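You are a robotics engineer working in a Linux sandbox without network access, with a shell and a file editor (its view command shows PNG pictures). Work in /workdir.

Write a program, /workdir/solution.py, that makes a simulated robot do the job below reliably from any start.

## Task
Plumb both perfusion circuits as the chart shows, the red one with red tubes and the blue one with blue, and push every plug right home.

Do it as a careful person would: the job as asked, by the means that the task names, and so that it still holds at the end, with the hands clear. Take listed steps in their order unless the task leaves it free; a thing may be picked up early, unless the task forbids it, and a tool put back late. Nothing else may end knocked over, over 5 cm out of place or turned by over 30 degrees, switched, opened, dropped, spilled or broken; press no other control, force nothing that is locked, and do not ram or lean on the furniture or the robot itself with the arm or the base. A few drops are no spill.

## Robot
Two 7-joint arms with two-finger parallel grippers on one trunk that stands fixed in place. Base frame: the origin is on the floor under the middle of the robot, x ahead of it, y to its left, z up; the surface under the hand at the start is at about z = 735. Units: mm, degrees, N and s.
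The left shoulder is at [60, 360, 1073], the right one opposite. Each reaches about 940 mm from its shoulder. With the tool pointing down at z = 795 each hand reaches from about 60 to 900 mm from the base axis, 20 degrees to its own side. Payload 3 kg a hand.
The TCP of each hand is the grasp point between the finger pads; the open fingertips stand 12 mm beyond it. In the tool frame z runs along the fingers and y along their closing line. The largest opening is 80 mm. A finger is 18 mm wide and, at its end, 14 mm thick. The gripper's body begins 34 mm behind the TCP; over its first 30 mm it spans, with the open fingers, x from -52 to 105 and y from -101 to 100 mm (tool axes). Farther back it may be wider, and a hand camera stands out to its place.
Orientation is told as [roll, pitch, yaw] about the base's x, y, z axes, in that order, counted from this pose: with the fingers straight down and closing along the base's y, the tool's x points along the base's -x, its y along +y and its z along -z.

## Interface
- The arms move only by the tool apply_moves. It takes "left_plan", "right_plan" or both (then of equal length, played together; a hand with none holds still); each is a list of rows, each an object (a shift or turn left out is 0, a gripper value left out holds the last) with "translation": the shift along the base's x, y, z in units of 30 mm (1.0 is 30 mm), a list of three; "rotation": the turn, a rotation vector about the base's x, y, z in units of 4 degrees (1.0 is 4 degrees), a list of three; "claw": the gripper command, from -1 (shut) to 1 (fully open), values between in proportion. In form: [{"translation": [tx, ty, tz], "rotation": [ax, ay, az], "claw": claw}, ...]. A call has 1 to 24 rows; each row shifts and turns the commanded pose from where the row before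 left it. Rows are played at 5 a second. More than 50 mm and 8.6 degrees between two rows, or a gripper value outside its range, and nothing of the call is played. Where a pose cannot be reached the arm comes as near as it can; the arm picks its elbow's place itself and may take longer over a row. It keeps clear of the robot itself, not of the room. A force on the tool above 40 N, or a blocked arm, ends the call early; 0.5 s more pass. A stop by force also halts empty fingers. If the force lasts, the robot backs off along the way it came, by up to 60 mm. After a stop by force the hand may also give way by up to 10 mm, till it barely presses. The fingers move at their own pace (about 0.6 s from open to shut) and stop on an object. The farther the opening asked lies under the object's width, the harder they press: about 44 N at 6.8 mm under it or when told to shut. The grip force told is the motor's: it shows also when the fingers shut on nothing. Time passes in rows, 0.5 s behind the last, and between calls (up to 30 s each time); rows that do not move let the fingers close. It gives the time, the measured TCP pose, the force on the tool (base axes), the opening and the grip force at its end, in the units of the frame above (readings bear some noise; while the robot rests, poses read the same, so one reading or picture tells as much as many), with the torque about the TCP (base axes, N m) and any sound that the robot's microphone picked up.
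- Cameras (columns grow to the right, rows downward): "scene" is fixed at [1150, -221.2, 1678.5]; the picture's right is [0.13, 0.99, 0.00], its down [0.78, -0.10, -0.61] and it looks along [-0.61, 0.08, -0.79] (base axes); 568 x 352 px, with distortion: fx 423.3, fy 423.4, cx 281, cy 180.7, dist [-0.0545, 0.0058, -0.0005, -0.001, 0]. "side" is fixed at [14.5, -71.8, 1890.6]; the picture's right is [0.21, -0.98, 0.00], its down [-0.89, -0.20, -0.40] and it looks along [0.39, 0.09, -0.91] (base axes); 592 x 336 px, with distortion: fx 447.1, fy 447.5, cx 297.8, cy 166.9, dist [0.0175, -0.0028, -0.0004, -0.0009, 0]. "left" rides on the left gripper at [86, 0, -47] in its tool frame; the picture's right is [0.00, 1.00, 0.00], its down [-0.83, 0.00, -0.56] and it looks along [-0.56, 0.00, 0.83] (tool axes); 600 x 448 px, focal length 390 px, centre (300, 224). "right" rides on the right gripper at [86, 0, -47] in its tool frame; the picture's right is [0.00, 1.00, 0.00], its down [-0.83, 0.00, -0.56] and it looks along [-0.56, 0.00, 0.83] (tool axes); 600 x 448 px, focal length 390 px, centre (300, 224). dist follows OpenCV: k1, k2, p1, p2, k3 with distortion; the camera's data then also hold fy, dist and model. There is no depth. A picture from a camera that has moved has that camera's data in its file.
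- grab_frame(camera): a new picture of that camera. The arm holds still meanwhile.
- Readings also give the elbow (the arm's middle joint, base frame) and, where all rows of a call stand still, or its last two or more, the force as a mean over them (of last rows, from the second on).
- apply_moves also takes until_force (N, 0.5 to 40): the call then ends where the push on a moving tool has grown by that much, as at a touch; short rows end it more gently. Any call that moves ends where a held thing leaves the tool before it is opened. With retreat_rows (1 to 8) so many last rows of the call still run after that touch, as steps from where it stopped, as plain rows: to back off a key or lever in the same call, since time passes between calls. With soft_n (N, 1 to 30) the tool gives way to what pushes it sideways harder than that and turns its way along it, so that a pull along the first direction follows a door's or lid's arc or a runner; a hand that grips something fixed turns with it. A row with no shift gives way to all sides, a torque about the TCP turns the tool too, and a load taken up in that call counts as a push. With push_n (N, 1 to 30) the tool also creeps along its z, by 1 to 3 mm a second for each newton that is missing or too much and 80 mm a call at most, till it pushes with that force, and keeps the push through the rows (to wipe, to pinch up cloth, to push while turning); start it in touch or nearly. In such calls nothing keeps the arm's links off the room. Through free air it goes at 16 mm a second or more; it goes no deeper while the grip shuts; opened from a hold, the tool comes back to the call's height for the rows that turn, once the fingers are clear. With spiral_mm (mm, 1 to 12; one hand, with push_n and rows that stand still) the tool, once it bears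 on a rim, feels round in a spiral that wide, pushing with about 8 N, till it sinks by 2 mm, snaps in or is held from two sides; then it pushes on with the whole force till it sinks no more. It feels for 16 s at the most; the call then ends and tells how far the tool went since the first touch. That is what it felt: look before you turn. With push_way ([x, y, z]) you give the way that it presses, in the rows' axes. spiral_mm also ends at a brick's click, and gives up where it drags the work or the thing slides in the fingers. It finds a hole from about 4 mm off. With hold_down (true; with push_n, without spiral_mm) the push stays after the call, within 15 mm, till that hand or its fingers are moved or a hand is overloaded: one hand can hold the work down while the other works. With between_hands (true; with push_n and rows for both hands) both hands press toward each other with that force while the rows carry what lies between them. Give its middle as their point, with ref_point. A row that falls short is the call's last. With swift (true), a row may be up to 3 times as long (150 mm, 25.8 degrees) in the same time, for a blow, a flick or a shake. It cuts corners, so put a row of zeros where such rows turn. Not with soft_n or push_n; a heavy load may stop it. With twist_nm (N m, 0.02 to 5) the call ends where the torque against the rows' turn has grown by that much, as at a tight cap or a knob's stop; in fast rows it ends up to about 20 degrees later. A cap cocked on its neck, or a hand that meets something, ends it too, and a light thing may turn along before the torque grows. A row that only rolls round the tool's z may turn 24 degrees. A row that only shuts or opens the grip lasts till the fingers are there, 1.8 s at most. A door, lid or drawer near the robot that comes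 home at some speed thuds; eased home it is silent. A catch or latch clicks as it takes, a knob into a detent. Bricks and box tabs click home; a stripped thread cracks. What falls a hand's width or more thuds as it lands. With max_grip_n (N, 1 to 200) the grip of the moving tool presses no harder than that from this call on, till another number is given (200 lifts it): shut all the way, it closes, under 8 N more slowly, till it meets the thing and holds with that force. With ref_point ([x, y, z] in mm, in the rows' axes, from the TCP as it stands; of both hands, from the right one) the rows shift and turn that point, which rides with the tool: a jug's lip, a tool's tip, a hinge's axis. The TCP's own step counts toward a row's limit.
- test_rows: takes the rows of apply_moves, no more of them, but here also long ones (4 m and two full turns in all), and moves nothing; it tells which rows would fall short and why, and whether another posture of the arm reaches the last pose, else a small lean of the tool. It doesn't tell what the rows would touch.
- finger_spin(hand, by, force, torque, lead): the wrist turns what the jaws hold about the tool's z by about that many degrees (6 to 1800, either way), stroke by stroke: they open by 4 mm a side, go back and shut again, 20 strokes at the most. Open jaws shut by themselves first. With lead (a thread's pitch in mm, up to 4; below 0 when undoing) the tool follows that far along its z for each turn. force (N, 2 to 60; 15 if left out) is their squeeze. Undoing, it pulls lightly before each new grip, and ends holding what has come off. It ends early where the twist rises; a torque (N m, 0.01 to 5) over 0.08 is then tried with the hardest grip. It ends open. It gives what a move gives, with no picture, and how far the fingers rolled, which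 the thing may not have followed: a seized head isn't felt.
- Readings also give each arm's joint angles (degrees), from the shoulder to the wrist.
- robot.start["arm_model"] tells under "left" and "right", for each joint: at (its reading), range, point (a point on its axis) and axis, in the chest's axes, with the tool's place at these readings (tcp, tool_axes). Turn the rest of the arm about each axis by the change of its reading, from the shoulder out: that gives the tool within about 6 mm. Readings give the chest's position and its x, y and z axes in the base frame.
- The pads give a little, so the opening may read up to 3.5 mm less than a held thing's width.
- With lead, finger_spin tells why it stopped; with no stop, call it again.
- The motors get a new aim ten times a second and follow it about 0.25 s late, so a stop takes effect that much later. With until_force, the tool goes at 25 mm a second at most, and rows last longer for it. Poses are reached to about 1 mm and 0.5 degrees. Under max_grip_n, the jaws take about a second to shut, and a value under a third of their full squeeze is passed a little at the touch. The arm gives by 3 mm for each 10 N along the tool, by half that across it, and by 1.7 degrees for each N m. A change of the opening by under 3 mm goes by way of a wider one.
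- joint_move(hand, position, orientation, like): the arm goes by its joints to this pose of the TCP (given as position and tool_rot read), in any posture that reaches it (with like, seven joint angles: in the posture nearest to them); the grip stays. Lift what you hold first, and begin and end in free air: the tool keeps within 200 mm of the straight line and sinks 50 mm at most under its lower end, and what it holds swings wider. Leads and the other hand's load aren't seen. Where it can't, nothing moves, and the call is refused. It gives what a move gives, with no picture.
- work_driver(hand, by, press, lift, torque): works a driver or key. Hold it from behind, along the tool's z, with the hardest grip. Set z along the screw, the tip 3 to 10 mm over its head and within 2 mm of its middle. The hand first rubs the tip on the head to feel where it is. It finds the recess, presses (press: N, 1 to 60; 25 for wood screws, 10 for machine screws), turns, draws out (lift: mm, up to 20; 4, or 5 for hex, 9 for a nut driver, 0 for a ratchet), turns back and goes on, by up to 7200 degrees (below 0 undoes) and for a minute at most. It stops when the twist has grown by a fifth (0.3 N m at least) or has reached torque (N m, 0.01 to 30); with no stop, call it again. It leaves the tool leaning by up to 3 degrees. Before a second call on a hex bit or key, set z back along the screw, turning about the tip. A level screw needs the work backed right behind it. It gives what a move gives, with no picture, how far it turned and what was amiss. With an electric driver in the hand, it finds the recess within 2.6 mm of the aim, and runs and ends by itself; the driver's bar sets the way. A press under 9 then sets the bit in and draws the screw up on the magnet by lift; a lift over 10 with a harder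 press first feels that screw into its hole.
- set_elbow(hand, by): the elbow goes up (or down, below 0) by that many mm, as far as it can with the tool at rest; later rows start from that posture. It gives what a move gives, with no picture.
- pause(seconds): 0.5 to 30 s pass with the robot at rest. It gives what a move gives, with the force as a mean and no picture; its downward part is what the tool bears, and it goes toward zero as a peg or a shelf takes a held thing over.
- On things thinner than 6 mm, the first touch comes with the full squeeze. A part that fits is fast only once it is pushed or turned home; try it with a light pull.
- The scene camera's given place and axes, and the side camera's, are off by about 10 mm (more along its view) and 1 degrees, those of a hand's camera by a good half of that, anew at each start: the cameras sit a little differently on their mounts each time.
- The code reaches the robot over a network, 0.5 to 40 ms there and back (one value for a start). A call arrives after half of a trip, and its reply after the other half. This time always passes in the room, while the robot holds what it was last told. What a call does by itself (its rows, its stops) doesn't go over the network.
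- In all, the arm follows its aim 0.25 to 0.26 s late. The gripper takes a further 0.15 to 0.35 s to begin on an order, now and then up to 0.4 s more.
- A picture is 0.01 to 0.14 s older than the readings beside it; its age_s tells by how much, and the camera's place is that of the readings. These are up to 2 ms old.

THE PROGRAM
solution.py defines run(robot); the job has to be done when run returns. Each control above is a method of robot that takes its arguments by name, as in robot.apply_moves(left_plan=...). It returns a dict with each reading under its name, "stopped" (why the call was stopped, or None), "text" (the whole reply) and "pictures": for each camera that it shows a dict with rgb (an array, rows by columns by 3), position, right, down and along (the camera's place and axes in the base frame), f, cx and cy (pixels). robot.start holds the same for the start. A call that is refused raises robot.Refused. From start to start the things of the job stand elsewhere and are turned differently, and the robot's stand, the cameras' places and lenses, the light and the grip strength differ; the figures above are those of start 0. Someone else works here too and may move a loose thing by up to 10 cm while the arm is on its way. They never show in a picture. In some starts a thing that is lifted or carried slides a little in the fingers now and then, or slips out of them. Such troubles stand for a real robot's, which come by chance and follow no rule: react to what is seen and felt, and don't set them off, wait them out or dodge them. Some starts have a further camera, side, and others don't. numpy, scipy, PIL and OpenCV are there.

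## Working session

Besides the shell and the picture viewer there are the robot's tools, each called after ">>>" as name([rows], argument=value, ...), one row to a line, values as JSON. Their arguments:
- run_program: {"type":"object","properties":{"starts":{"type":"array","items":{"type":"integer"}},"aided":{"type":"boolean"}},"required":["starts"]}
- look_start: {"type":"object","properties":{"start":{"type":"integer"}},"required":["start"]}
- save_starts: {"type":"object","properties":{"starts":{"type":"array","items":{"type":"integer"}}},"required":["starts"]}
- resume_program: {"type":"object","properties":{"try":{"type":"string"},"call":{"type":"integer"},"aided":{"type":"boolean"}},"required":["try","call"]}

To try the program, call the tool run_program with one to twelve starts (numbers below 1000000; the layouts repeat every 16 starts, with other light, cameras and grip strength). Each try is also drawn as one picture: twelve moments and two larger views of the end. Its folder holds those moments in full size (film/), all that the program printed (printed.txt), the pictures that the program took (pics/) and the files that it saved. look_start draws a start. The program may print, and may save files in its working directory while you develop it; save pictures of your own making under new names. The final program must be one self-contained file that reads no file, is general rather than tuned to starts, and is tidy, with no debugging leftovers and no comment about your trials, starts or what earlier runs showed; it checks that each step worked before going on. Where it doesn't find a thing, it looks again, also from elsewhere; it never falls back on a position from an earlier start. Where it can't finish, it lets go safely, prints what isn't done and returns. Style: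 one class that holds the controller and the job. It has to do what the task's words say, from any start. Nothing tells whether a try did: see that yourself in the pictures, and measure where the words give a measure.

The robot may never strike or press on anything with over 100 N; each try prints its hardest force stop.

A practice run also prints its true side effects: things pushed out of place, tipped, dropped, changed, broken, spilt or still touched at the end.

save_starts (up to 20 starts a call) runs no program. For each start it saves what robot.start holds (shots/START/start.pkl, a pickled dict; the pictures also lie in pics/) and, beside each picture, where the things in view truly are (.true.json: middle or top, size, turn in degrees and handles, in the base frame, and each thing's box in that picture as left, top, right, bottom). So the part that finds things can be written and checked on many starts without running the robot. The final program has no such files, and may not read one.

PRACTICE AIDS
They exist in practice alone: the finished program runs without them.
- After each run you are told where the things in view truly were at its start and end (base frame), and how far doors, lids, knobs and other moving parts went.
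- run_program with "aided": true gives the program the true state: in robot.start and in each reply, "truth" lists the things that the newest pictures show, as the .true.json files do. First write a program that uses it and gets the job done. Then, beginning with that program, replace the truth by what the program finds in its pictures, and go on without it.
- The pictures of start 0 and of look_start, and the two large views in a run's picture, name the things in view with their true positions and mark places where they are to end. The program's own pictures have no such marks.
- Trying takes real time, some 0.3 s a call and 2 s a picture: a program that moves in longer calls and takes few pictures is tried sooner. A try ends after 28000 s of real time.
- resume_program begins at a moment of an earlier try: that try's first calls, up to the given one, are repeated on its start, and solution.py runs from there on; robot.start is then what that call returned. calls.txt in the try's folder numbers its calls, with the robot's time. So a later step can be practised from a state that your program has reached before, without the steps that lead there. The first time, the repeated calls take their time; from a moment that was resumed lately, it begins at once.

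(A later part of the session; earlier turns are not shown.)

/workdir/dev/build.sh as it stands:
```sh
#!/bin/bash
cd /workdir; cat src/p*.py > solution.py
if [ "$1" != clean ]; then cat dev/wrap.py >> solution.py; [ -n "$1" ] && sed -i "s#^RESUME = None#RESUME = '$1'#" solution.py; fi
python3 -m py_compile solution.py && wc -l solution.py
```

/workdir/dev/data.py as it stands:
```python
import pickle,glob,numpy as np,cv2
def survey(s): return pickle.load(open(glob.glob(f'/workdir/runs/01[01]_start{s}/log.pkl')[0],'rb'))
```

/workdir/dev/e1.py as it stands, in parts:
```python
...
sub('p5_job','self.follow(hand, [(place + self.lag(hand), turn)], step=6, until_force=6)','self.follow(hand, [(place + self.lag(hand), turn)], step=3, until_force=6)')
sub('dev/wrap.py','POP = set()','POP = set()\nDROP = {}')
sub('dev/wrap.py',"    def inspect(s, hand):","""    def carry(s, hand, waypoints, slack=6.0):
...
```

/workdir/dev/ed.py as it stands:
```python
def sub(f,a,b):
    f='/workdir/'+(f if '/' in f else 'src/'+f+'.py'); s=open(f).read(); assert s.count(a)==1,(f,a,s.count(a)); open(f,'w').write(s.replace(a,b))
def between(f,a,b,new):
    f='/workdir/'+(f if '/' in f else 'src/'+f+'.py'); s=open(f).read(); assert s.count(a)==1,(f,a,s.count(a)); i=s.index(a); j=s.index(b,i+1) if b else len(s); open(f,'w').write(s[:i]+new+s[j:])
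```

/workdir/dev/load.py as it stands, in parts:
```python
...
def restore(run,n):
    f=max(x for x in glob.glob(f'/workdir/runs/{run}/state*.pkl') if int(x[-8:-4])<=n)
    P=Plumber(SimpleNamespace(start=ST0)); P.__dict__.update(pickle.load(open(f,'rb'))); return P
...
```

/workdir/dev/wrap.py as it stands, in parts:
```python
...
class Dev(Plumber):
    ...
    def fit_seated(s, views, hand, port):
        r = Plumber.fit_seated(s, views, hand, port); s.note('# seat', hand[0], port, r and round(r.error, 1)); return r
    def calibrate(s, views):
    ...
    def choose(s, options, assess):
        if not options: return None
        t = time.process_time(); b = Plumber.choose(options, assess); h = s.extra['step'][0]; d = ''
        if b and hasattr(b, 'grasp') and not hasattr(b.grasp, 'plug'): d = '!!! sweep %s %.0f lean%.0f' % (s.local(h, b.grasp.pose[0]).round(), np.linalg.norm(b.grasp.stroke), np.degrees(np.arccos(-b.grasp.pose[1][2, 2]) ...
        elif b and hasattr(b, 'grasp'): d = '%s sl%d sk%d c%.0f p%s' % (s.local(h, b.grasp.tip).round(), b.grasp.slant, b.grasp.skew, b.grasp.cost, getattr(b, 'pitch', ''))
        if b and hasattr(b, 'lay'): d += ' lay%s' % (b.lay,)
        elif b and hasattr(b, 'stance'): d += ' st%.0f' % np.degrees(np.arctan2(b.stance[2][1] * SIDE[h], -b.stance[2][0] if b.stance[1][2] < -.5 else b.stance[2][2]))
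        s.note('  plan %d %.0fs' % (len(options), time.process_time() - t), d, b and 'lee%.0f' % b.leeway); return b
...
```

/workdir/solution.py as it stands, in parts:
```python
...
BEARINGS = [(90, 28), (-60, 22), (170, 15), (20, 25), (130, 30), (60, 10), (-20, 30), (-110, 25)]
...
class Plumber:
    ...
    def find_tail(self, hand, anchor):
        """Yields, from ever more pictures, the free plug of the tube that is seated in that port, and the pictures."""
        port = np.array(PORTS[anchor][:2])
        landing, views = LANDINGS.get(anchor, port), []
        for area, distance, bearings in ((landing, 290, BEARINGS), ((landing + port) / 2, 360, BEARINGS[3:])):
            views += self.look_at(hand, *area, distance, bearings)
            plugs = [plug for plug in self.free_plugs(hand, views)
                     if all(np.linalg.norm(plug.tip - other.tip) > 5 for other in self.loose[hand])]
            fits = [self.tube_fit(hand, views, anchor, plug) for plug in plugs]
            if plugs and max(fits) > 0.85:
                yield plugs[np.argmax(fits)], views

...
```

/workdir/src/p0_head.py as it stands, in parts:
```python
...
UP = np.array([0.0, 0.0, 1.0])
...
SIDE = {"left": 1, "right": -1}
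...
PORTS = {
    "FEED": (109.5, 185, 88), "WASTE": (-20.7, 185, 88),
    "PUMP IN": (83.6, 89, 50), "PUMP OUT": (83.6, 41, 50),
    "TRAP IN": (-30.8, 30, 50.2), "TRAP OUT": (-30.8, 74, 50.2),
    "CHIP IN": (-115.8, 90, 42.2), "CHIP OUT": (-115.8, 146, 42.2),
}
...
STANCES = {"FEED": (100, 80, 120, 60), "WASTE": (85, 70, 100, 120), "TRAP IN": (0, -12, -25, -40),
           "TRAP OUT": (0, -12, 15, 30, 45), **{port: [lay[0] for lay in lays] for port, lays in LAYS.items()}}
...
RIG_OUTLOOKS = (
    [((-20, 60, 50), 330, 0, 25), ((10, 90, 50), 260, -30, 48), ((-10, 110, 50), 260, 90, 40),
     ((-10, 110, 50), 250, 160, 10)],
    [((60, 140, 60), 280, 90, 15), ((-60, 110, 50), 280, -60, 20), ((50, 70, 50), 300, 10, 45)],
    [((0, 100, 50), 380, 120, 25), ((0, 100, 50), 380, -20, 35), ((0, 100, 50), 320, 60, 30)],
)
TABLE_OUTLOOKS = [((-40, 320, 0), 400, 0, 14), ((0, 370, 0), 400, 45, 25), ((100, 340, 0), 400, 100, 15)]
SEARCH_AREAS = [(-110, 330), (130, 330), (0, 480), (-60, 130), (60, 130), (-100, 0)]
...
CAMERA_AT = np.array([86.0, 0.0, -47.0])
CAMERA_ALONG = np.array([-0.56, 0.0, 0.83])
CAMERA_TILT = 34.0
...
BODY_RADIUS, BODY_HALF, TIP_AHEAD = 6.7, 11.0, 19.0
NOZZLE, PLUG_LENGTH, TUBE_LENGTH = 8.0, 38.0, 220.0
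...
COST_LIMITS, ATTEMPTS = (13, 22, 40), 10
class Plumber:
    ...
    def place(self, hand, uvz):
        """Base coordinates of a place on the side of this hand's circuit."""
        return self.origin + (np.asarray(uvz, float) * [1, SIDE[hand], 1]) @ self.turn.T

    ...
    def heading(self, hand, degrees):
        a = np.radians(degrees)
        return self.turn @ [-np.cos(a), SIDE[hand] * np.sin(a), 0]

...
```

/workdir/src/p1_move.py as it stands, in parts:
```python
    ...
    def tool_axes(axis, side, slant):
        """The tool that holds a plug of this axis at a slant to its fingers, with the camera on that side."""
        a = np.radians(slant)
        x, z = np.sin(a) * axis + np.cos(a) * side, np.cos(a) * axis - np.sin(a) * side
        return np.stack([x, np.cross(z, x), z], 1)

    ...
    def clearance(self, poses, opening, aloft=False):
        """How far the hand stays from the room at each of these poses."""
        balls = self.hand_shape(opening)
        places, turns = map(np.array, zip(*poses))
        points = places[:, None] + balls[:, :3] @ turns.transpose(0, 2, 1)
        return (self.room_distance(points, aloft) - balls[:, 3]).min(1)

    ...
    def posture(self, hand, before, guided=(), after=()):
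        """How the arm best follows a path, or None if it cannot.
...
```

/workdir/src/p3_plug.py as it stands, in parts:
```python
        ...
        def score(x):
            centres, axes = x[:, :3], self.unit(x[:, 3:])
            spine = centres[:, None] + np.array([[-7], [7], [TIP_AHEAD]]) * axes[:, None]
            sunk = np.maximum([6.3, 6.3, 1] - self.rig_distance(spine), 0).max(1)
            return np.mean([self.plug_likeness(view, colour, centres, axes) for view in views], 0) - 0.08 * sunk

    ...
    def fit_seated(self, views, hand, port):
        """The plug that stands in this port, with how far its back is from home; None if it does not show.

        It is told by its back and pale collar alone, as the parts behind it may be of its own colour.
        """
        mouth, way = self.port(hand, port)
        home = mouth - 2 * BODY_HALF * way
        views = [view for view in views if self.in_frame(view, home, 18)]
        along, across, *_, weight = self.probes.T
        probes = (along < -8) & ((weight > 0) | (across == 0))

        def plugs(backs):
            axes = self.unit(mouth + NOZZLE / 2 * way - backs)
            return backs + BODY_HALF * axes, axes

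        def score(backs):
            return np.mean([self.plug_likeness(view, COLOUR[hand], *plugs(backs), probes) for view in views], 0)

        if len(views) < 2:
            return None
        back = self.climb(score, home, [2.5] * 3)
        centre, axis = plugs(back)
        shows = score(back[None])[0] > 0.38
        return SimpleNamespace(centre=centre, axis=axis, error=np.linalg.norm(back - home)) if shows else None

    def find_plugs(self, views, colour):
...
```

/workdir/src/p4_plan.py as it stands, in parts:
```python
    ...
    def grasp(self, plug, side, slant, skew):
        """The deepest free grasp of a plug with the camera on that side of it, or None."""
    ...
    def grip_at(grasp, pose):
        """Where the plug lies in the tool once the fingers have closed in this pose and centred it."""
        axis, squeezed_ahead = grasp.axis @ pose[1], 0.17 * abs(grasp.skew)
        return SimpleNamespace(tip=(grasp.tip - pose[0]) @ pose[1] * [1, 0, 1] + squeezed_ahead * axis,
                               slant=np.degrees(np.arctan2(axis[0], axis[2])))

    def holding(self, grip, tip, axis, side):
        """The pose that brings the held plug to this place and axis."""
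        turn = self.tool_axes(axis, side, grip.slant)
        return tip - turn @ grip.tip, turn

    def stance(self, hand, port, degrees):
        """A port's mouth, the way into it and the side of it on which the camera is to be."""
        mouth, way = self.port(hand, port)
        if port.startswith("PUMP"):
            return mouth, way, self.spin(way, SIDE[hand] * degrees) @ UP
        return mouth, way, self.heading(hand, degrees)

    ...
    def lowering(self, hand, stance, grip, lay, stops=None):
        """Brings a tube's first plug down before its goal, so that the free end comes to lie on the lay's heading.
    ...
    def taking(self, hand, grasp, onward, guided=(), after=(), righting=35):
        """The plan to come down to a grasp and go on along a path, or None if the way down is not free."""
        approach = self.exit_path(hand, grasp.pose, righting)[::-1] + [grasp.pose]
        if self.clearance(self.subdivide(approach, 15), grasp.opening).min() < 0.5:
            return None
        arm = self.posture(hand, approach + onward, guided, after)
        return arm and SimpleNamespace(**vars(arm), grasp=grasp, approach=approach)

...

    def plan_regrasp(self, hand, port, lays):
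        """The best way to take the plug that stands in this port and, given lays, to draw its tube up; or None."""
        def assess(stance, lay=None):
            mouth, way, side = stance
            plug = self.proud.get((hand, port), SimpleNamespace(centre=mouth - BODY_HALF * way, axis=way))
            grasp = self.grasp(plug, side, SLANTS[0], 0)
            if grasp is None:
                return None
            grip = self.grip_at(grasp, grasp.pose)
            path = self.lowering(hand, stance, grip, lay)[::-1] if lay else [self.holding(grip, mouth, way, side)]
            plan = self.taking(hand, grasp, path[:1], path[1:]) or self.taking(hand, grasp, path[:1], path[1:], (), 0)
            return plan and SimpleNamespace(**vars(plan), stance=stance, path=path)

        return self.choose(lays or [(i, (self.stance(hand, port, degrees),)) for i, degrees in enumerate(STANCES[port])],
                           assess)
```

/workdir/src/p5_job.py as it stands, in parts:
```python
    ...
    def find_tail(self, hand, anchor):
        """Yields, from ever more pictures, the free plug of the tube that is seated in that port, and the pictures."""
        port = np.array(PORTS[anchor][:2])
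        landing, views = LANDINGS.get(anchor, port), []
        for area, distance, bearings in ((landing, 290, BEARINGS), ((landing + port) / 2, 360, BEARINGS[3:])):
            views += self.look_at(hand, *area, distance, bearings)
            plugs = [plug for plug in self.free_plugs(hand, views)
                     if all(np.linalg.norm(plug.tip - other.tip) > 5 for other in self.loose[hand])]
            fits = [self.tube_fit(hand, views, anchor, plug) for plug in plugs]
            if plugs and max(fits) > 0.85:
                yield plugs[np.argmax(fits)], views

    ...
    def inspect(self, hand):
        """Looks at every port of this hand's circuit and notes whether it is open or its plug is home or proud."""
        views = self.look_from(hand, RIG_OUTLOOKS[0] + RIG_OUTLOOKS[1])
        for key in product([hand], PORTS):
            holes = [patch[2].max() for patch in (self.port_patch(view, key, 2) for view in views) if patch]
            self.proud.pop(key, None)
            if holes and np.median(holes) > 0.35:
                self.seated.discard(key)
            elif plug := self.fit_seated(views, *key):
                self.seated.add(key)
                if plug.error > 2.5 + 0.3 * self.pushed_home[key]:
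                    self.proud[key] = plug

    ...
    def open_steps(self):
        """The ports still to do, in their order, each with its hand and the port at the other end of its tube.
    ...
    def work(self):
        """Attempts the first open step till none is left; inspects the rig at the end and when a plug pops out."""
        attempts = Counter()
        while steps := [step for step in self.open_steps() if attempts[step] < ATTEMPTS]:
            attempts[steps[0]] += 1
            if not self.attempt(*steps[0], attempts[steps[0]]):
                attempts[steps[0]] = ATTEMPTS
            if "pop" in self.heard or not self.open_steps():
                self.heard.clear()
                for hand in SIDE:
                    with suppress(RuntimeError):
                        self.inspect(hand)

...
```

```bash
cd /workdir; cat dev/t_insp4.py; cat dev/load.py; cat dev/ev.py; cat dev/mock.py; ls runs; nproc
```

```text
exec(open('/workdir/dev/load.py').read())
import os
rows=[]
for run in sorted(os.path.basename(f) for f in glob.glob('/workdir/runs/02[235]_*')):
    P=restore(run,9999); D=[pickle.load(open(f,'rb')) for f in sorted(glob.glob(f'/workdir/runs/{run}/log/*'))[-14:]]
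    if D[0]['tag']!='inspect': continue
    for h in SIDE:
        V=[P.view(h,d) for d in D if d['cam']==h and d['tag']=='inspect']; g=[];l=[]
        for port in PORTS:
            r=P.fit_seated(V,h,port); m,w=P.port(h,port); g.append((m-r.centre)@w-11); l.append(np.degrees(np.arccos(r.axis@w)))
        rows.append((run[2]+'_'+run[9:]+h[0],np.array(g),np.array(l)))
pickle.dump(rows,open('/tmp/rows.pkl','wb'))
G=np.array([r[1] for r in rows]); L=np.array([r[2] for r in rows]); names=list(PORTS)
np.set_printoptions(precision=2)
print('mean',G.mean(0),'sd',G.std(0)); vert=[0,1,4,5,6,7]
C=G-np.median(G[:,vert],1,keepdims=True); print('corr',C.mean(0),C.std(0))
for A,t in ((G,'raw'),(C,'cm')):
    I=np.dstack(np.unravel_index(np.argsort(-A.ravel()),A.shape))[0][:9]
    print(t,[(rows[i][0],names[j],round(float(A[i,j]),2),round(float(L[i,j]))) for i,j in I])
print('pump max',G[:,2:4].max(0),'lean max',L.max(0))
import sys,time,glob,pickle; sys.path.insert(0,'/workdir/dev')
from data import *
SRC=''.join(open(f).read() for f in sorted(glob.glob('/workdir/src/p*.py')))
exec(SRC)
np.set_printoptions(precision=1,suppress=True,linewidth=200)
cal=pickle.load(open('/workdir/dev/cal.pkl','rb'))
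ST0=pickle.load(open('/workdir/shots/0/start.pkl','rb'))
def offline(s):
    P=Plumber(SimpleNamespace(start=ST0)); P.origin,P.turn,P.mount,P.port_offset,P.balance,P.size=cal[s]; return P
def true_plugs(truth,colour):
    out=[]; tubes=[t for t in truth if t['name']==colour+' tube']
    for t in truth:
        if t['name']!=colour+' plug': continue
        c=np.array(t['centre']); tilt=np.radians(t['tilt']); a=np.radians(t['yaw']+90); hor=np.array([np.cos(a),np.sin(a),0])
        cs=np.concatenate([x['corners'] for x in tubes]); e=cs[np.argmin(np.abs(np.linalg.norm(cs-c,axis=1)-21)+np.abs(np.cross(cs-c,hor)[:,2]))]
        if hor@(c-e)<0: hor=-hor
        d=hor*np.sin(tilt)-UP*np.cos(tilt); out.append(SimpleNamespace(tip=c+15*d,axis=d,centre=c-4*d,fit=1))
    return out
def restore(run,n):
    f=max(x for x in glob.glob(f'/workdir/runs/{run}/state*.pkl') if int(x[-8:-4])<=n)
    P=Plumber(SimpleNamespace(start=ST0)); P.__dict__.update(pickle.load(open(f,'rb'))); return P
def pic(run,n): return pickle.load(open(f'/workdir/runs/{run}/log/%04d.pkl'%n,'rb'))
def grip(sl):
    s,c=np.sin(np.radians(sl)),np.cos(np.radians(sl)); d=np.array([s,0,c]); n=np.array([c,0,-s])
    return SimpleNamespace(slant=sl,tip=(11.7+9*s+12*c)*d-(9*c+12*s-5.5)*n)
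def tailplug(P,h,u,v,head,tilt=38):
    a=P.heading(h,head)*np.cos(np.radians(tilt))-UP*np.sin(np.radians(tilt)); tip=P.place(h,(u,v,1.3))
    return SimpleNamespace(tip=tip,axis=a,centre=tip-19*a)
import sys,re,glob
# events only
for f in sys.argv[1:]:
    step=''; out=[]; ins=[]; lee=[]
    for l in open(f+'/dev.txt'):
        l=re.sub(r"'hardest press[^']*',? ?",'',l.rstrip())
        if '=== seat' in l: step=' '.join(l.split()[4:-2]); continue
        if m:=re.search(r'\]   in (\S+) (\S+) (\S+)',l): ins.append(float(m[1]))
        if "'heard: snap', 'stopped in row 3" in l and 'it sank and bears' in l: continue
        if any(k in l for k in ('!!!','stopped','short','heard','REFUSED','Trace','Error','cal False','table')) or ('inspected' in l and '8 {}' not in l):
            l=re.sub(r'array\(|\)|\(|\'|"','',l); l=re.sub(r'\s+',' ',l).replace('[ ','[').replace('., ',' ').replace('. ',' ').replace(', ',' ').replace('.]',']')
            l=re.sub(r'the force on the tool changed by as much.*tool got','FORCE',l).replace('joint_move it found no way there; nothing moved','')
            l=re.sub(r'^\[(\d+) t\d+\]',r'\1',l)
            if 'REFUSED' in l and out and 'REFUSED' in out[-1]: out[-1]+='+'; continue
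            out.append(step+': '+l[:260])
    print('#####',f[5:],'depths %.1f..%.1f'%(min(ins),max(ins)) if ins else ''); print('\n'.join(out))
# dry run of solution.py (dev build) on a kinematic fake with injected mishaps: mock.py rigx rigy seed p
import sys,os,pickle,copy,time
os.makedirs('/tmp/mock',exist_ok=True); os.chdir('/tmp/mock'); time.sleep=lambda t:None
exec(open('/workdir/solution.py').read())
ST0=pickle.load(open('/workdir/shots/0/start.pkl','rb')); rig=[float(sys.argv[1]),float(sys.argv[2]),735.]; R=np.random.default_rng(int(sys.argv[3])); PF=float(sys.argv[4])
class Fake:
    class Refused(Exception): pass
    def __init__(s): s.start=ST0; s.r={k:v for k,v in ST0.items() if k not in('pictures','arm_model')}; s.K=Plumber(s)
    def out(s,text='',stopped=None): return dict(copy.deepcopy(s.r),text=text,stopped=stopped)
    def put(s,h,pose,q): s.r[h+'_position']=list(pose[0]); s.r[h+'_tool_rot']=list(Rotation.from_matrix(pose[1]@TOOL_DOWN).as_euler('xyz',degrees=True)); s.r[h+'_joint angles']=list(q); s.K.reading=s.r
    def grab_frame(s,camera): return dict(s.out(),pictures={camera:ST0['pictures'][camera]})
    def joint_move(s,hand,position,orientation,like):
        if R.random()<PF/10: raise s.Refused('no')
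        s.put(hand,(position,Rotation.from_euler('xyz',orientation,degrees=True).as_matrix()@TOOL_DOWN),like)
        if 2<s.r[hand+'_grip_width']<17 and R.random()<PF/20: s.r[hand+'_grip_width']=0; return s.out('','lost')
        return s.out()
    def apply_moves(s,left_plan=None,right_plan=None,**kw):
        h='left' if left_plan else 'right'; s.K.reading=s.r; p,T=s.K.pose(h); q=s.K.angles(h)[None]
        for row in left_plan or right_plan:
            t,w=np.array(row.get('translation',[0,0,0])),np.array(row.get('rotation',[0,0,0])); assert np.linalg.norm(t)*30<=50 and np.linalg.norm(w)*4<=8.6
            p=p+30*t; T=Rotation.from_rotvec(4*w,degrees=True).as_matrix()@T; q,_=s.K.converge(h,q,(p,T),3)
            if 'claw' in row: s.r[h+'_grip_width']=(row['claw']+1)*40 or (12 if R.random()>PF/2 else 0)
        s.put(h,(p,T),q[0])
        return s.out('heard: snap' if 'spiral_mm' in kw and R.random()>PF*2 else 'heard: pop' if R.random()<PF/50 else '')
def mk(P,h,u,v,head,tilt):
    a=P.heading(h,head)*np.cos(np.radians(tilt))-UP*np.sin(np.radians(tilt)); tip=P.place(h,(u,v,1.3 if tilt else 6.7)); return SimpleNamespace(tip=tip,axis=a,centre=tip-19*a,fit=.8,last_fit=.9)
def survey(s): s.origin=np.array(rig)
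def find_plugs(s,views,colour):
    h,port,other=s.extra['step']; n=R.normal(size=3)
    if R.random()<PF: return []
    if 'plan_second' in s.stack or (h,other) in s.seated:
        u,v,hd,t={'PUMP IN':(-188,92,0,30),'PUMP OUT':(-190,45,0,30),'CHIP IN':(-80,277,102,48),'CHIP OUT':(-30,325,115,40)}.get(other,(-100,250,90,30))
        return [mk(s,h,u+4*n[0],v+4*n[1],hd+8*n[2],t)]
    u,v,a=R.uniform(-30,70),R.uniform(250,420),R.normal()*12; c,d=148*np.cos(np.radians(a)),148*np.sin(np.radians(a))
    return [mk(s,h,u-c,max(v+d,245),a,0),mk(s,h,u+c,max(v-d,245),a+180,0)]
Dev.survey=survey; Plumber.find_plugs=find_plugs; Plumber.tube_fit=lambda s,h,v,a,p:1.0*('plan_second' in s.stack)
def fit_plug(s,views,colour,centre,axis): return SimpleNamespace(centre=centre,axis=axis,tip=centre+19*axis,fit=.8,last_fit=.9 if R.random()>PF/2 else 0)
Plumber.fit_plug=fit_plug
def inspect(s,h):
    s.look_from(h,RIG_OUTLOOKS[0][:1])
    if R.random()<PF and (k:=[k for k in s.seated if k[0]==h]): key=k[R.integers(len(k))]; m,w=s.port(*key); s.proud[key]=SimpleNamespace(centre=m-13*w,axis=w,error=3)
Plumber.inspect=inspect
run(Fake())
002_start0
003_start0
004_start0
005_start0
006_start0
007_start0
008_start0
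009_start0
010_start16
010_start17
010_start18
010_start19
010_start20
010_start21
010_start22
010_start23
011_start24
011_start25
011_start26
011_start27
011_start28
011_start29
011_start30
011_start31
012_start32
012_start33
012_start35
013_start34
013_start36
013_start42
014_start34
015_start37
015_start38
015_start39
015_start40
015_start41
015_start43
016_start39
017_start39
018_start44
018_start54
018_start55
018_start59
019_start44
019_start54
019_start55
019_start59
020_start44
021_start47
021_start50
021_start51
021_start52
021_start60
022_start64
022_start65
022_start69
022_start72
022_start73
022_start74
022_start77
022_start78
023_start80
023_start81
023_start82
023_start83
023_start84
023_start89
023_start90
023_start92
024_start21
025_start100
025_start85
025_start86
025_start87
025_start88
025_start91
025_start93
025_start94
025_start95
026_start24
026_start26
027_start21
2
```

```bash
cd /workdir; cat > dev/t_regr.py <<'E'
exec(open('/workdir/dev/load.py').read())
import itertools
for run in ('025_start85','025_start88','025_start93','025_start100','023_start84'):
    P=restore(run,9999); P.seated=set(P.port_offset); P.proud={}; P.shunned=[]
    out=[]
    for h in SIDE:
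        for port in PORTS:
            ok=[]
            for sl in (45,62,70,80,90,100):
                good=0
                for deg in STANCES[port]:
                    m,w,side=P.stance(h,port,deg); plug=SimpleNamespace(centre=m-11*w,axis=w)
                    g=P.grasp(plug,side,sl,0)
                    if g is None: continue
                    gr=P.grip_at(g,g.pose); path=[P.holding(gr,m,w,side)]
                    pl=P.taking(h,g,path) or P.taking(h,g,path,(),(),0)
                    if pl and pl.leeway>1.5: good=1; break
                if good: ok.append(sl)
                if good and not port.startswith('PUMP'): break
            out.append('%s %s:%s'%(h[0],port,ok))
    print(run,P.origin,' | '.join(out))
E
time python3 dev/t_regr.py
```

```text
025_start85 [525.1 -99.4 735.3] l FEED:[] | l WASTE:[] | l PUMP IN:[] | l PUMP OUT:[] | l TRAP IN:[] | l TRAP OUT:[] | l CHIP IN:[] | l CHIP OUT:[] | r FEED:[] | r WASTE:[] | r PUMP IN:[] | r PUMP OUT:[] | r TRAP IN:[] | r TRAP OUT:[] | r CHIP IN:[] | r CHIP OUT:[]
025_start88 [575.1 -50.5 735.5] l FEED:[] | l WASTE:[] | l PUMP IN:[] | l PUMP OUT:[] | l TRAP IN:[] | l TRAP OUT:[] | l CHIP IN:[] | l CHIP OUT:[] | r FEED:[] | r WASTE:[] | r PUMP IN:[] | r PUMP OUT:[] | r TRAP IN:[] | r TRAP OUT:[] | r CHIP IN:[] | r CHIP OUT:[]
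025_start93 [575.7 -50.7 735.2] l FEED:[] | l WASTE:[] | l PUMP IN:[] | l PUMP OUT:[] | l TRAP IN:[] | l TRAP OUT:[] | l CHIP IN:[] | l CHIP OUT:[] | r FEED:[] | r WASTE:[] | r PUMP IN:[] | r PUMP OUT:[] | r TRAP IN:[] | r TRAP OUT:[] | r CHIP IN:[] | r CHIP OUT:[]
025_start100 [575.2 -49.9 735.2] l FEED:[] | l WASTE:[] | l PUMP IN:[] | l PUMP OUT:[] | l TRAP IN:[] | l TRAP OUT:[] | l CHIP IN:[] | l CHIP OUT:[] | r FEED:[] | r WASTE:[] | r PUMP IN:[] | r PUMP OUT:[] | r TRAP IN:[] | r TRAP OUT:[] | r CHIP IN:[] | r CHIP OUT:[]
023_start84 [576.2 -49.9 735.3] l FEED:[] | l WASTE:[] | l PUMP IN:[] | l PUMP OUT:[] | l TRAP IN:[] | l TRAP OUT:[] | l CHIP IN:[] | l CHIP OUT:[] | r FEED:[] | r WASTE:[] | r PUMP IN:[] | r PUMP OUT:[] | r TRAP IN:[] | r TRAP OUT:[] | r CHIP IN:[] | r CHIP OUT:[]
real	0m29.356s
user	0m29.366s
sys	0m0.173s
```

```bash
cd /workdir; sed -i 's/^            ok=\[\]/            ok=[]; P.seated=set(P.port_offset)-{(h,port)}/' dev/t_regr.py; time python3 dev/t_regr.py
```

```text
025_start85 [525.1 -99.4 735.3] l FEED:[45] | l WASTE:[45] | l PUMP IN:[62, 70, 80] | l PUMP OUT:[62, 70, 80, 90] | l TRAP IN:[45] | l TRAP OUT:[45] | l CHIP IN:[45] | l CHIP OUT:[45] | r FEED:[45] | r WASTE:[45] | r PUMP IN:[62, 70, 80] | r PUMP OUT:[62, 70, 80, 90] | r TRAP IN:[45] | r TRAP OUT:[45] | r CHIP IN:[45] | r CHIP OUT:[45]
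025_start88 [575.1 -50.5 735.5] l FEED:[45] | l WASTE:[45] | l PUMP IN:[62, 70, 80] | l PUMP OUT:[62, 70, 80, 90] | l TRAP IN:[45] | l TRAP OUT:[45] | l CHIP IN:[45] | l CHIP OUT:[45] | r FEED:[45] | r WASTE:[45] | r PUMP IN:[62, 70, 80] | r PUMP OUT:[62, 70, 80, 90] | r TRAP IN:[45] | r TRAP OUT:[45] | r CHIP IN:[45] | r CHIP OUT:[45]
025_start93 [575.7 -50.7 735.2] l FEED:[45] | l WASTE:[45] | l PUMP IN:[62, 70, 80, 90] | l PUMP OUT:[62, 70, 80, 90] | l TRAP IN:[45] | l TRAP OUT:[45] | l CHIP IN:[45] | l CHIP OUT:[45] | r FEED:[45] | r WASTE:[45] | r PUMP IN:[62, 70, 80, 90] | r PUMP OUT:[62, 70, 80, 90] | r TRAP IN:[45] | r TRAP OUT:[45] | r CHIP IN:[45] | r CHIP OUT:[45]
025_start100 [575.2 -49.9 735.2] l FEED:[45] | l WASTE:[45] | l PUMP IN:[62, 70, 80] | l PUMP OUT:[62, 70, 80, 90] | l TRAP IN:[45] | l TRAP OUT:[45] | l CHIP IN:[45] | l CHIP OUT:[45] | r FEED:[45] | r WASTE:[45] | r PUMP IN:[62, 70, 80] | r PUMP OUT:[62, 70, 80, 90] | r TRAP IN:[45] | r TRAP OUT:[45] | r CHIP IN:[45] | r CHIP OUT:[45]
023_start84 [576.2 -49.9 735.3] l FEED:[45] | l WASTE:[45] | l PUMP IN:[62, 70, 80] | l PUMP OUT:[62, 70, 80, 90] | l TRAP IN:[45] | l TRAP OUT:[45] | l CHIP IN:[45] | l CHIP OUT:[45] | r FEED:[45] | r WASTE:[45] | r PUMP IN:[62, 70, 80] | r PUMP OUT:[62, 70, 80, 90] | r TRAP IN:[45] | r TRAP OUT:[45] | r CHIP IN:[45] | r CHIP OUT:[45]
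real	0m22.355s
user	0m22.438s
sys	0m0.108s
```

```bash
cd /workdir/dev; cat > /tmp/e.py <<'E'
from ed import *
between('p4_plan','    def plan_regrasp(',None,'''    def plan_regrasp(self, hand, port, lays):
        """The best way to take the plug that stands in this port and, given lays, to draw its tube up; or None."""
        def assess(slant, stance, lay=None):
            mouth, way, side = stance
            plug = self.proud.get((hand, port), SimpleNamespace(centre=mouth - BODY_HALF * way, axis=way))
            grasp = self.grasp(plug, side, slant, 0)
            if grasp is None:
                return None
            grip = self.grip_at(grasp, grasp.pose)
            path = self.lowering(hand, stance, grip, lay)[::-1] if lay else [self.holding(grip, mouth, way, side)]
            plan = self.taking(hand, grasp, path[:1], path[1:]) or self.taking(hand, grasp, path[:1], path[1:], (), 0)
            return plan and SimpleNamespace(**vars(plan), stance=stance, path=path)

        ways = lays or [(i, (self.stance(hand, port, degrees),)) for i, degrees in enumerate(STANCES[port])]
        return self.choose([(cost + slant / 5, (slant, *way)) for (cost, way), slant in product(ways, (45, 70, 80))],
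                           assess)
''')
sub('p3_plug','''        """The plug that stands in this port, with how far its back is from home; None if it does not show.
''','''        """The plug in this port, with its gap to the mouth and how far its back is off; None if it does not show.
''')
sub('p3_plug','''        shows = score(back[None])[0] > 0.38
        return SimpleNamespace(centre=centre, axis=axis, error=np.linalg.norm(back - home)) if shows else None
''','''        plug = SimpleNamespace(centre=centre, axis=axis, gap=(home - back) @ way, error=np.linalg.norm(back - home))
        return plug if score(back[None])[0] > 0.38 and plug.error < NOZZLE + 2 else None
''')
sub('p0_head','''TABLE_OUTLOOKS =''','''INSPECTION_OUTLOOKS = RIG_OUTLOOKS[0] + RIG_OUTLOOKS[1] + [((45, 185, 100), 260, 50, 50), ((-70, 110, 60), 300, 60, 55)]
TABLE_OUTLOOKS =''')
sub('p5_job','RIG_OUTLOOKS[0] + RIG_OUTLOOKS[1])','INSPECTION_OUTLOOKS)')
sub('p5_job','''            if "pop" in self.heard or not self.open_steps():
''','''            if "pop" in self.heard or all(attempts[step] >= ATTEMPTS for step in self.open_steps()):
''')
sub('p5_job','max(fits) > 0.85','max(fits) > 0.9')
sub('dev/wrap.py',"r and round(r.error, 1))","r and (round(float(r.error), 1), round(float(r.gap), 2)))")
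E
PYTHONPATH=. python3 /tmp/e.py; cd ..; grep -h "tube" runs/02[2356]_*/dev.txt | grep -o "[01]\.[0-9][0-9]/" | sort | uniq -c | tail -22
cat > dev/t_out.py <<'E'
exec(open('/workdir/dev/load.py').read())
import json
P=restore('025_start88',9999); P.seated=set(P.port_offset); P.shunned=[]
C=[((45,185,100),260,50,50),((-70,110,60),300,60,55),((60,185,100),260,90,55),((60,160,90),280,70,60),((-70,110,60),280,90,55),((-70,90,60),280,-50,60),((50,65,50),280,100,45)]
for o in ((476,-50),(525,-100),(575,-50),(629,-50),(525,-150),(575,50),(629,50),(629,-150),(476,50),(476,-150)):
    P.origin=np.array([*o,735.]); out=[]
    for h in SIDE:
        r=''
        for uvz,d,hd,t in INSPECTION_OUTLOOKS[:7]+C:
            turn=P.tool_axes(-UP,P.heading(h,hd),t-CAMERA_TILT); pose=P.place(h,uvz)-turn@(d*CAMERA_ALONG+CAMERA_AT),turn
            r+='c' if P.clearance([pose],80,aloft=True)[0]<=0 else '+' if P.posture(h,[pose]) else '-'
        out.append(r[:7]+' '+r[7:])
    print(o,out)
E
python3 dev/t_out.py; cat dev/rigs.json | head -c 900
```

```text
      1 0.25/
      1 0.28/
      1 0.67/
      1 0.72/
      1 0.75/
      1 0.78/
      1 0.81/
      4 0.83/
      4 0.86/
      4 0.89/
      6 0.92/
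      8 0.94/
     21 0.97/
    254 1.00/
(476, -50) ['+++++++ +++++++', '+++++++ +-+++++']
(525, -100) ['+++++++ +++++++', '+++++++ +-+++++']
(575, -50) ['+++++++ +++++++', '+++++++ +++++++']
(629, -50) ['+++++++ +++++++', '+++++++ +++++++']
(525, -150) ['+++++++ +++++++', '+++++++ +-+++++']
(575, 50) ['+++++++ +++++++', '+++++++ +++++++']
(629, 50) ['+++++++ +++++++', '+++++++ +++++++']
(629, -150) ['+++++++ +++++++', '+++++++ +++++++']
(476, 50) ['+++++++ +-+++++', '+++++++ +-+++++']
(476, -150) ['+++++++ +++++++', '+++++++ +-+++++']
{"0": [507.713107342214, -105.85521328639288, 0.00011595740033748578], "1": [624.6635565868371, -55.5047759591279, 0.00014151323540221623], "2": [503.52571480189755, -58.675365955728665, 0.00016045539977485105], "3": [529.4309386608365, 48.6378504769999, 0.00018693575387350667], "4": [560.7939848584954, -42.98017849413241, -8.825589417916688e-05], "5": [505.63168106481066, -57.509136383002854, 0.0003785119336535476], "6": [500.99667484600053, -143.9909376602538, 0.00011034146757680881], "7": [535.5523576012632, -73.98938204183287, -0.00016012124404555915], "8": [571.9131834557975, -47.395041041733535, 0.00014146724838261574], "9": [626.7977148376722, -92.46128865807734, 0.00014528861324555154], "10": [578.9064359533023, -6.608341003271793, 0.000755909419299112], "11": [477.5363784221844, -164.29292453521583, 5.104007631967183e-05], "12": [628.7334783866021, -38.60642246038108, 0.00025291
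```

```bash
cd /workdir; grep -H -B3 -A3 -E "tube .* 0\.(86|89|92)/" runs/02[1235]_*/dev.txt | grep -v "\] #" | sed 's/runs\///; s/\/dev.txt//' | cut -c1-150 | head -90
```

```text
021_start51-[228 t436]   plugs 3 2
021_start51-[228 t436]   tube [-183.  -11.    2.] 1.00/0.85
021_start51:[228 t436]   tube [-75.   2.  27.] 0.89/0.73
021_start51-[228 t436]   plan 144 0s [-183.  -11.    2.] sl40 sk0 c4 p st-0 lee22
021_start51-[237 t462]   picked 0.96 w 11.9 true -0.7 0.8
021_start51-[253 t480]     apply_moves ['the left tool went since the first touch: [0.1, -0.2, -5.6]', 'heard: snap', 'stopped in row 3 (left hand): i
--
021_start51-[391 t724] === seat r TRAP OUT #1 cpu 145
021_start51-[398 t739]   plugs 3 2
021_start51:[398 t739]   tube [-117.  243.    6.] 0.92/0.83
021_start51-[398 t739]   tube [-76. 262.   4.] 1.00/0.81
021_start51-[398 t739]   plan 275 0s [-76. 262.   4.] sl55 sk0 c10 p st-12 lee11
021_start51-[407 t760]   picked 0.85 w 11.7 
--
021_start52-[566 t1049] === seat r WASTE #1 cpu 204
021_start52-[573 t1064]   plugs 3 1
021_start52:[573 t1064]   tube [-34. 334.   2.] 0.92/0.87
021_start52-[573 t1064]   plan 200 0s [-34. 334.   2.] sl45 sk0 c0 p st85 lee27
021_start52-[581 t1077]   picked 0.98 w 11.8 
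021_start52-[597 t1094]     apply_moves ['the right tool went since the first touch: [0.3, 0.0, -6.0]', 'heard: snap', 'stopped in row 3 (right hand):
--
022_start64-[556 t1017] === seat r WASTE #1 cpu 184
022_start64-[564 t1032]   plugs 3 1
022_start64:[564 t1032]   tube [-11. 320.   2.] 0.89/0.93
022_start64-[564 t1032]   plan 200 0s [-11. 320.   2.] sl45 sk0 c0 p st85 lee22
022_start64-[572 t1046]   picked 1.00 w 12.1 
022_start64-[588 t1064]     apply_moves ['the right tool went since the first touch: [0.2, -0.4, -6.1]', 'heard: snap', 'stopped in row 3 (right hand)
--
022_start73-[251 t469] === seat r TRAP IN #1 cpu 93
022_start73-[258 t485]   plugs 3 1
022_start73:[258 t485]   tube [-190.   52.    2.] 0.92/0.92
022_start73-[258 t485]   plan 148 0s [-190.   52.    2.] sl45 sk0 c0 p st0 lee20
022_start73-[267 t508]   picked 0.97 w 11.6 
022_start73-[283 t526]     apply_moves ['the right tool went since the first touch: [1.3, 0.0, -7.6]', 'heard: snap', 'stopped in row 3 (right hand): 
--
023_start83-[548 t1009] === seat r WASTE #1 cpu 186
023_start83-[554 t1024]   plugs 3 1
023_start83:[554 t1024]   tube [-22. 323.   1.] 0.86/0.88
023_start83-[554 t1024]   plan 180 0s [-22. 323.   1.] sl45 sk0 c0 p st85 lee24
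023_start83-[562 t1036]   picked 0.99 w 12.2 
023_start83-[578 t1055]     apply_moves ['the right tool went since the first touch: [-0.2, -0.2, -5.9]', 'heard: snap', 'stopped in row 3 (right hand
--
023_start84-[699 t1382]   plugs 6 3
023_start84-[699 t1382]   tube [-21. 249.   1.] 1.00/0.88
023_start84:[699 t1382]   tube [-126.   73.   53.] 0.86/0.61
023_start84-[699 t1382]   plan 190 0s [-21. 249.   1.] sl45 sk0 c0 p st-0 lee12
023_start84-[708 t1418]   picked 0.95 w 12.2 
023_start84-[724 t1436]     apply_moves ['the left tool went since the first touch: [-0.1, 0.0, -5.9]', 'heard: snap', 'stopped in row 3 (left hand): 
--
023_start90-[501 t923] === seat l WASTE #1 cpu 173
023_start90-[507 t938]   plugs 3 1
023_start90:[507 t938]   tube [-44. 334.   1.] 0.92/0.88
023_start90-[507 t938]   plan 188 0s [-44. 334.   1.] sl45 sk0 c0 p st85 lee27
023_start90-[515 t951]   picked 0.94 w 11.9 
023_start90-[531 t969]     apply_moves ['the left tool went since the first touch: [0.0, 0.2, -5.7]', 'heard: snap', 'stopped in row 3 (left hand): it
--
025_start93-[477 t926] === seat l WASTE #1 cpu 200
025_start93-[484 t941]   plugs 3 1
025_start93:[484 t941]   tube [-40. 332.   1.] 0.86/0.88
025_start93-[484 t941]   plan 188 0s [-40. 332.   1.] sl45 sk0 c0 p st85 lee30
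025_start93-[492 t953]   picked 0.98 w 11.8 
025_start93-[508 t972]     apply_moves ['the left tool went since the first touch: [0.0, 0.3, -5.8]', 'heard: snap', 'stopped in row 3 (left hand): it
--
025_start95-[576 t1082]     posture differs [-50.8  -2.1  49.1 145.5  36.5  11.2 -93.7] [-38.5  -1.9  36.7 145.7  35.1  10.9 -92.8]
025_start95-[582 t1094]   plugs 3 1
025_start95:[582 t1094]   tube [-53. 346.   1.] 0.86/0.84
025_start95-[582 t1094]   plan 164 0s [-53. 346.   1.] sl45 sk0 c0 p st85 lee21
025_start95-[590 t1106]   picked 0.99 w 11.9 
025_start95-[606 t1124]     apply_moves ['the right tool went since the first touch: [0.2, 0.0, -5.7]', 'heard: snap', 'stopped in row 3 (right hand):
```

```bash
cd /workdir/dev; cat > /tmp/e.py <<'E'
from ed import *
sub('p5_job','''        for area, distance, bearings in ((landing, 290, BEARINGS), ((landing + port) / 2, 360, BEARINGS[3:])):
''','''        looks = ((landing, 290, BEARINGS, 0.9), ((landing + port) / 2, 360, BEARINGS[3:], 0.85))
        for area, distance, bearings, least_fit in looks:
''')
sub('p5_job','max(fits) > 0.9','max(fits) > least_fit')
sub('p0_head','''INSPECTION_OUTLOOKS = RIG_OUTLOOKS[0] + RIG_OUTLOOKS[1] + [((45, 185, 100), 260, 50, 50), ((-70, 110, 60), 300, 60, 55)]
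''','''INSPECTION_OUTLOOKS = [*RIG_OUTLOOKS[0], *RIG_OUTLOOKS[1], ((45, 185, 100), 260, 50, 50),
                       ((60, 185, 100), 260, 90, 55), ((-70, 110, 60), 280, 90, 55)]
''')
E
PYTHONPATH=. python3 /tmp/e.py; cd ..; dev/build.sh; grep -n "^POP\|^DROP\|^RESUME" solution.py; time python3 dev/mock.py 575 -50 5 0.15 2>&1 | tail -20
```

```text
1385 solution.py
1283:RESUME = None
1285:POP = set()
1286:DROP = {}
red FEED: the arm was stopped on its way
red FEED: the plug is not where it was seen
blue PUMP IN: the arm was stopped on its way
red PUMP OUT: the arm was stopped on its way
red PUMP OUT: the plug is not where it was seen
red TRAP OUT: the fingers did not close on one plug
red CHIP OUT: the plug is not where it was seen
blue CHIP OUT: the plug is not where it was seen
Both circuits are plumbed and every plug is home.
seated 16 calls 973
real	2m44.268s
user	2m36.160s
sys	0m7.525s
```

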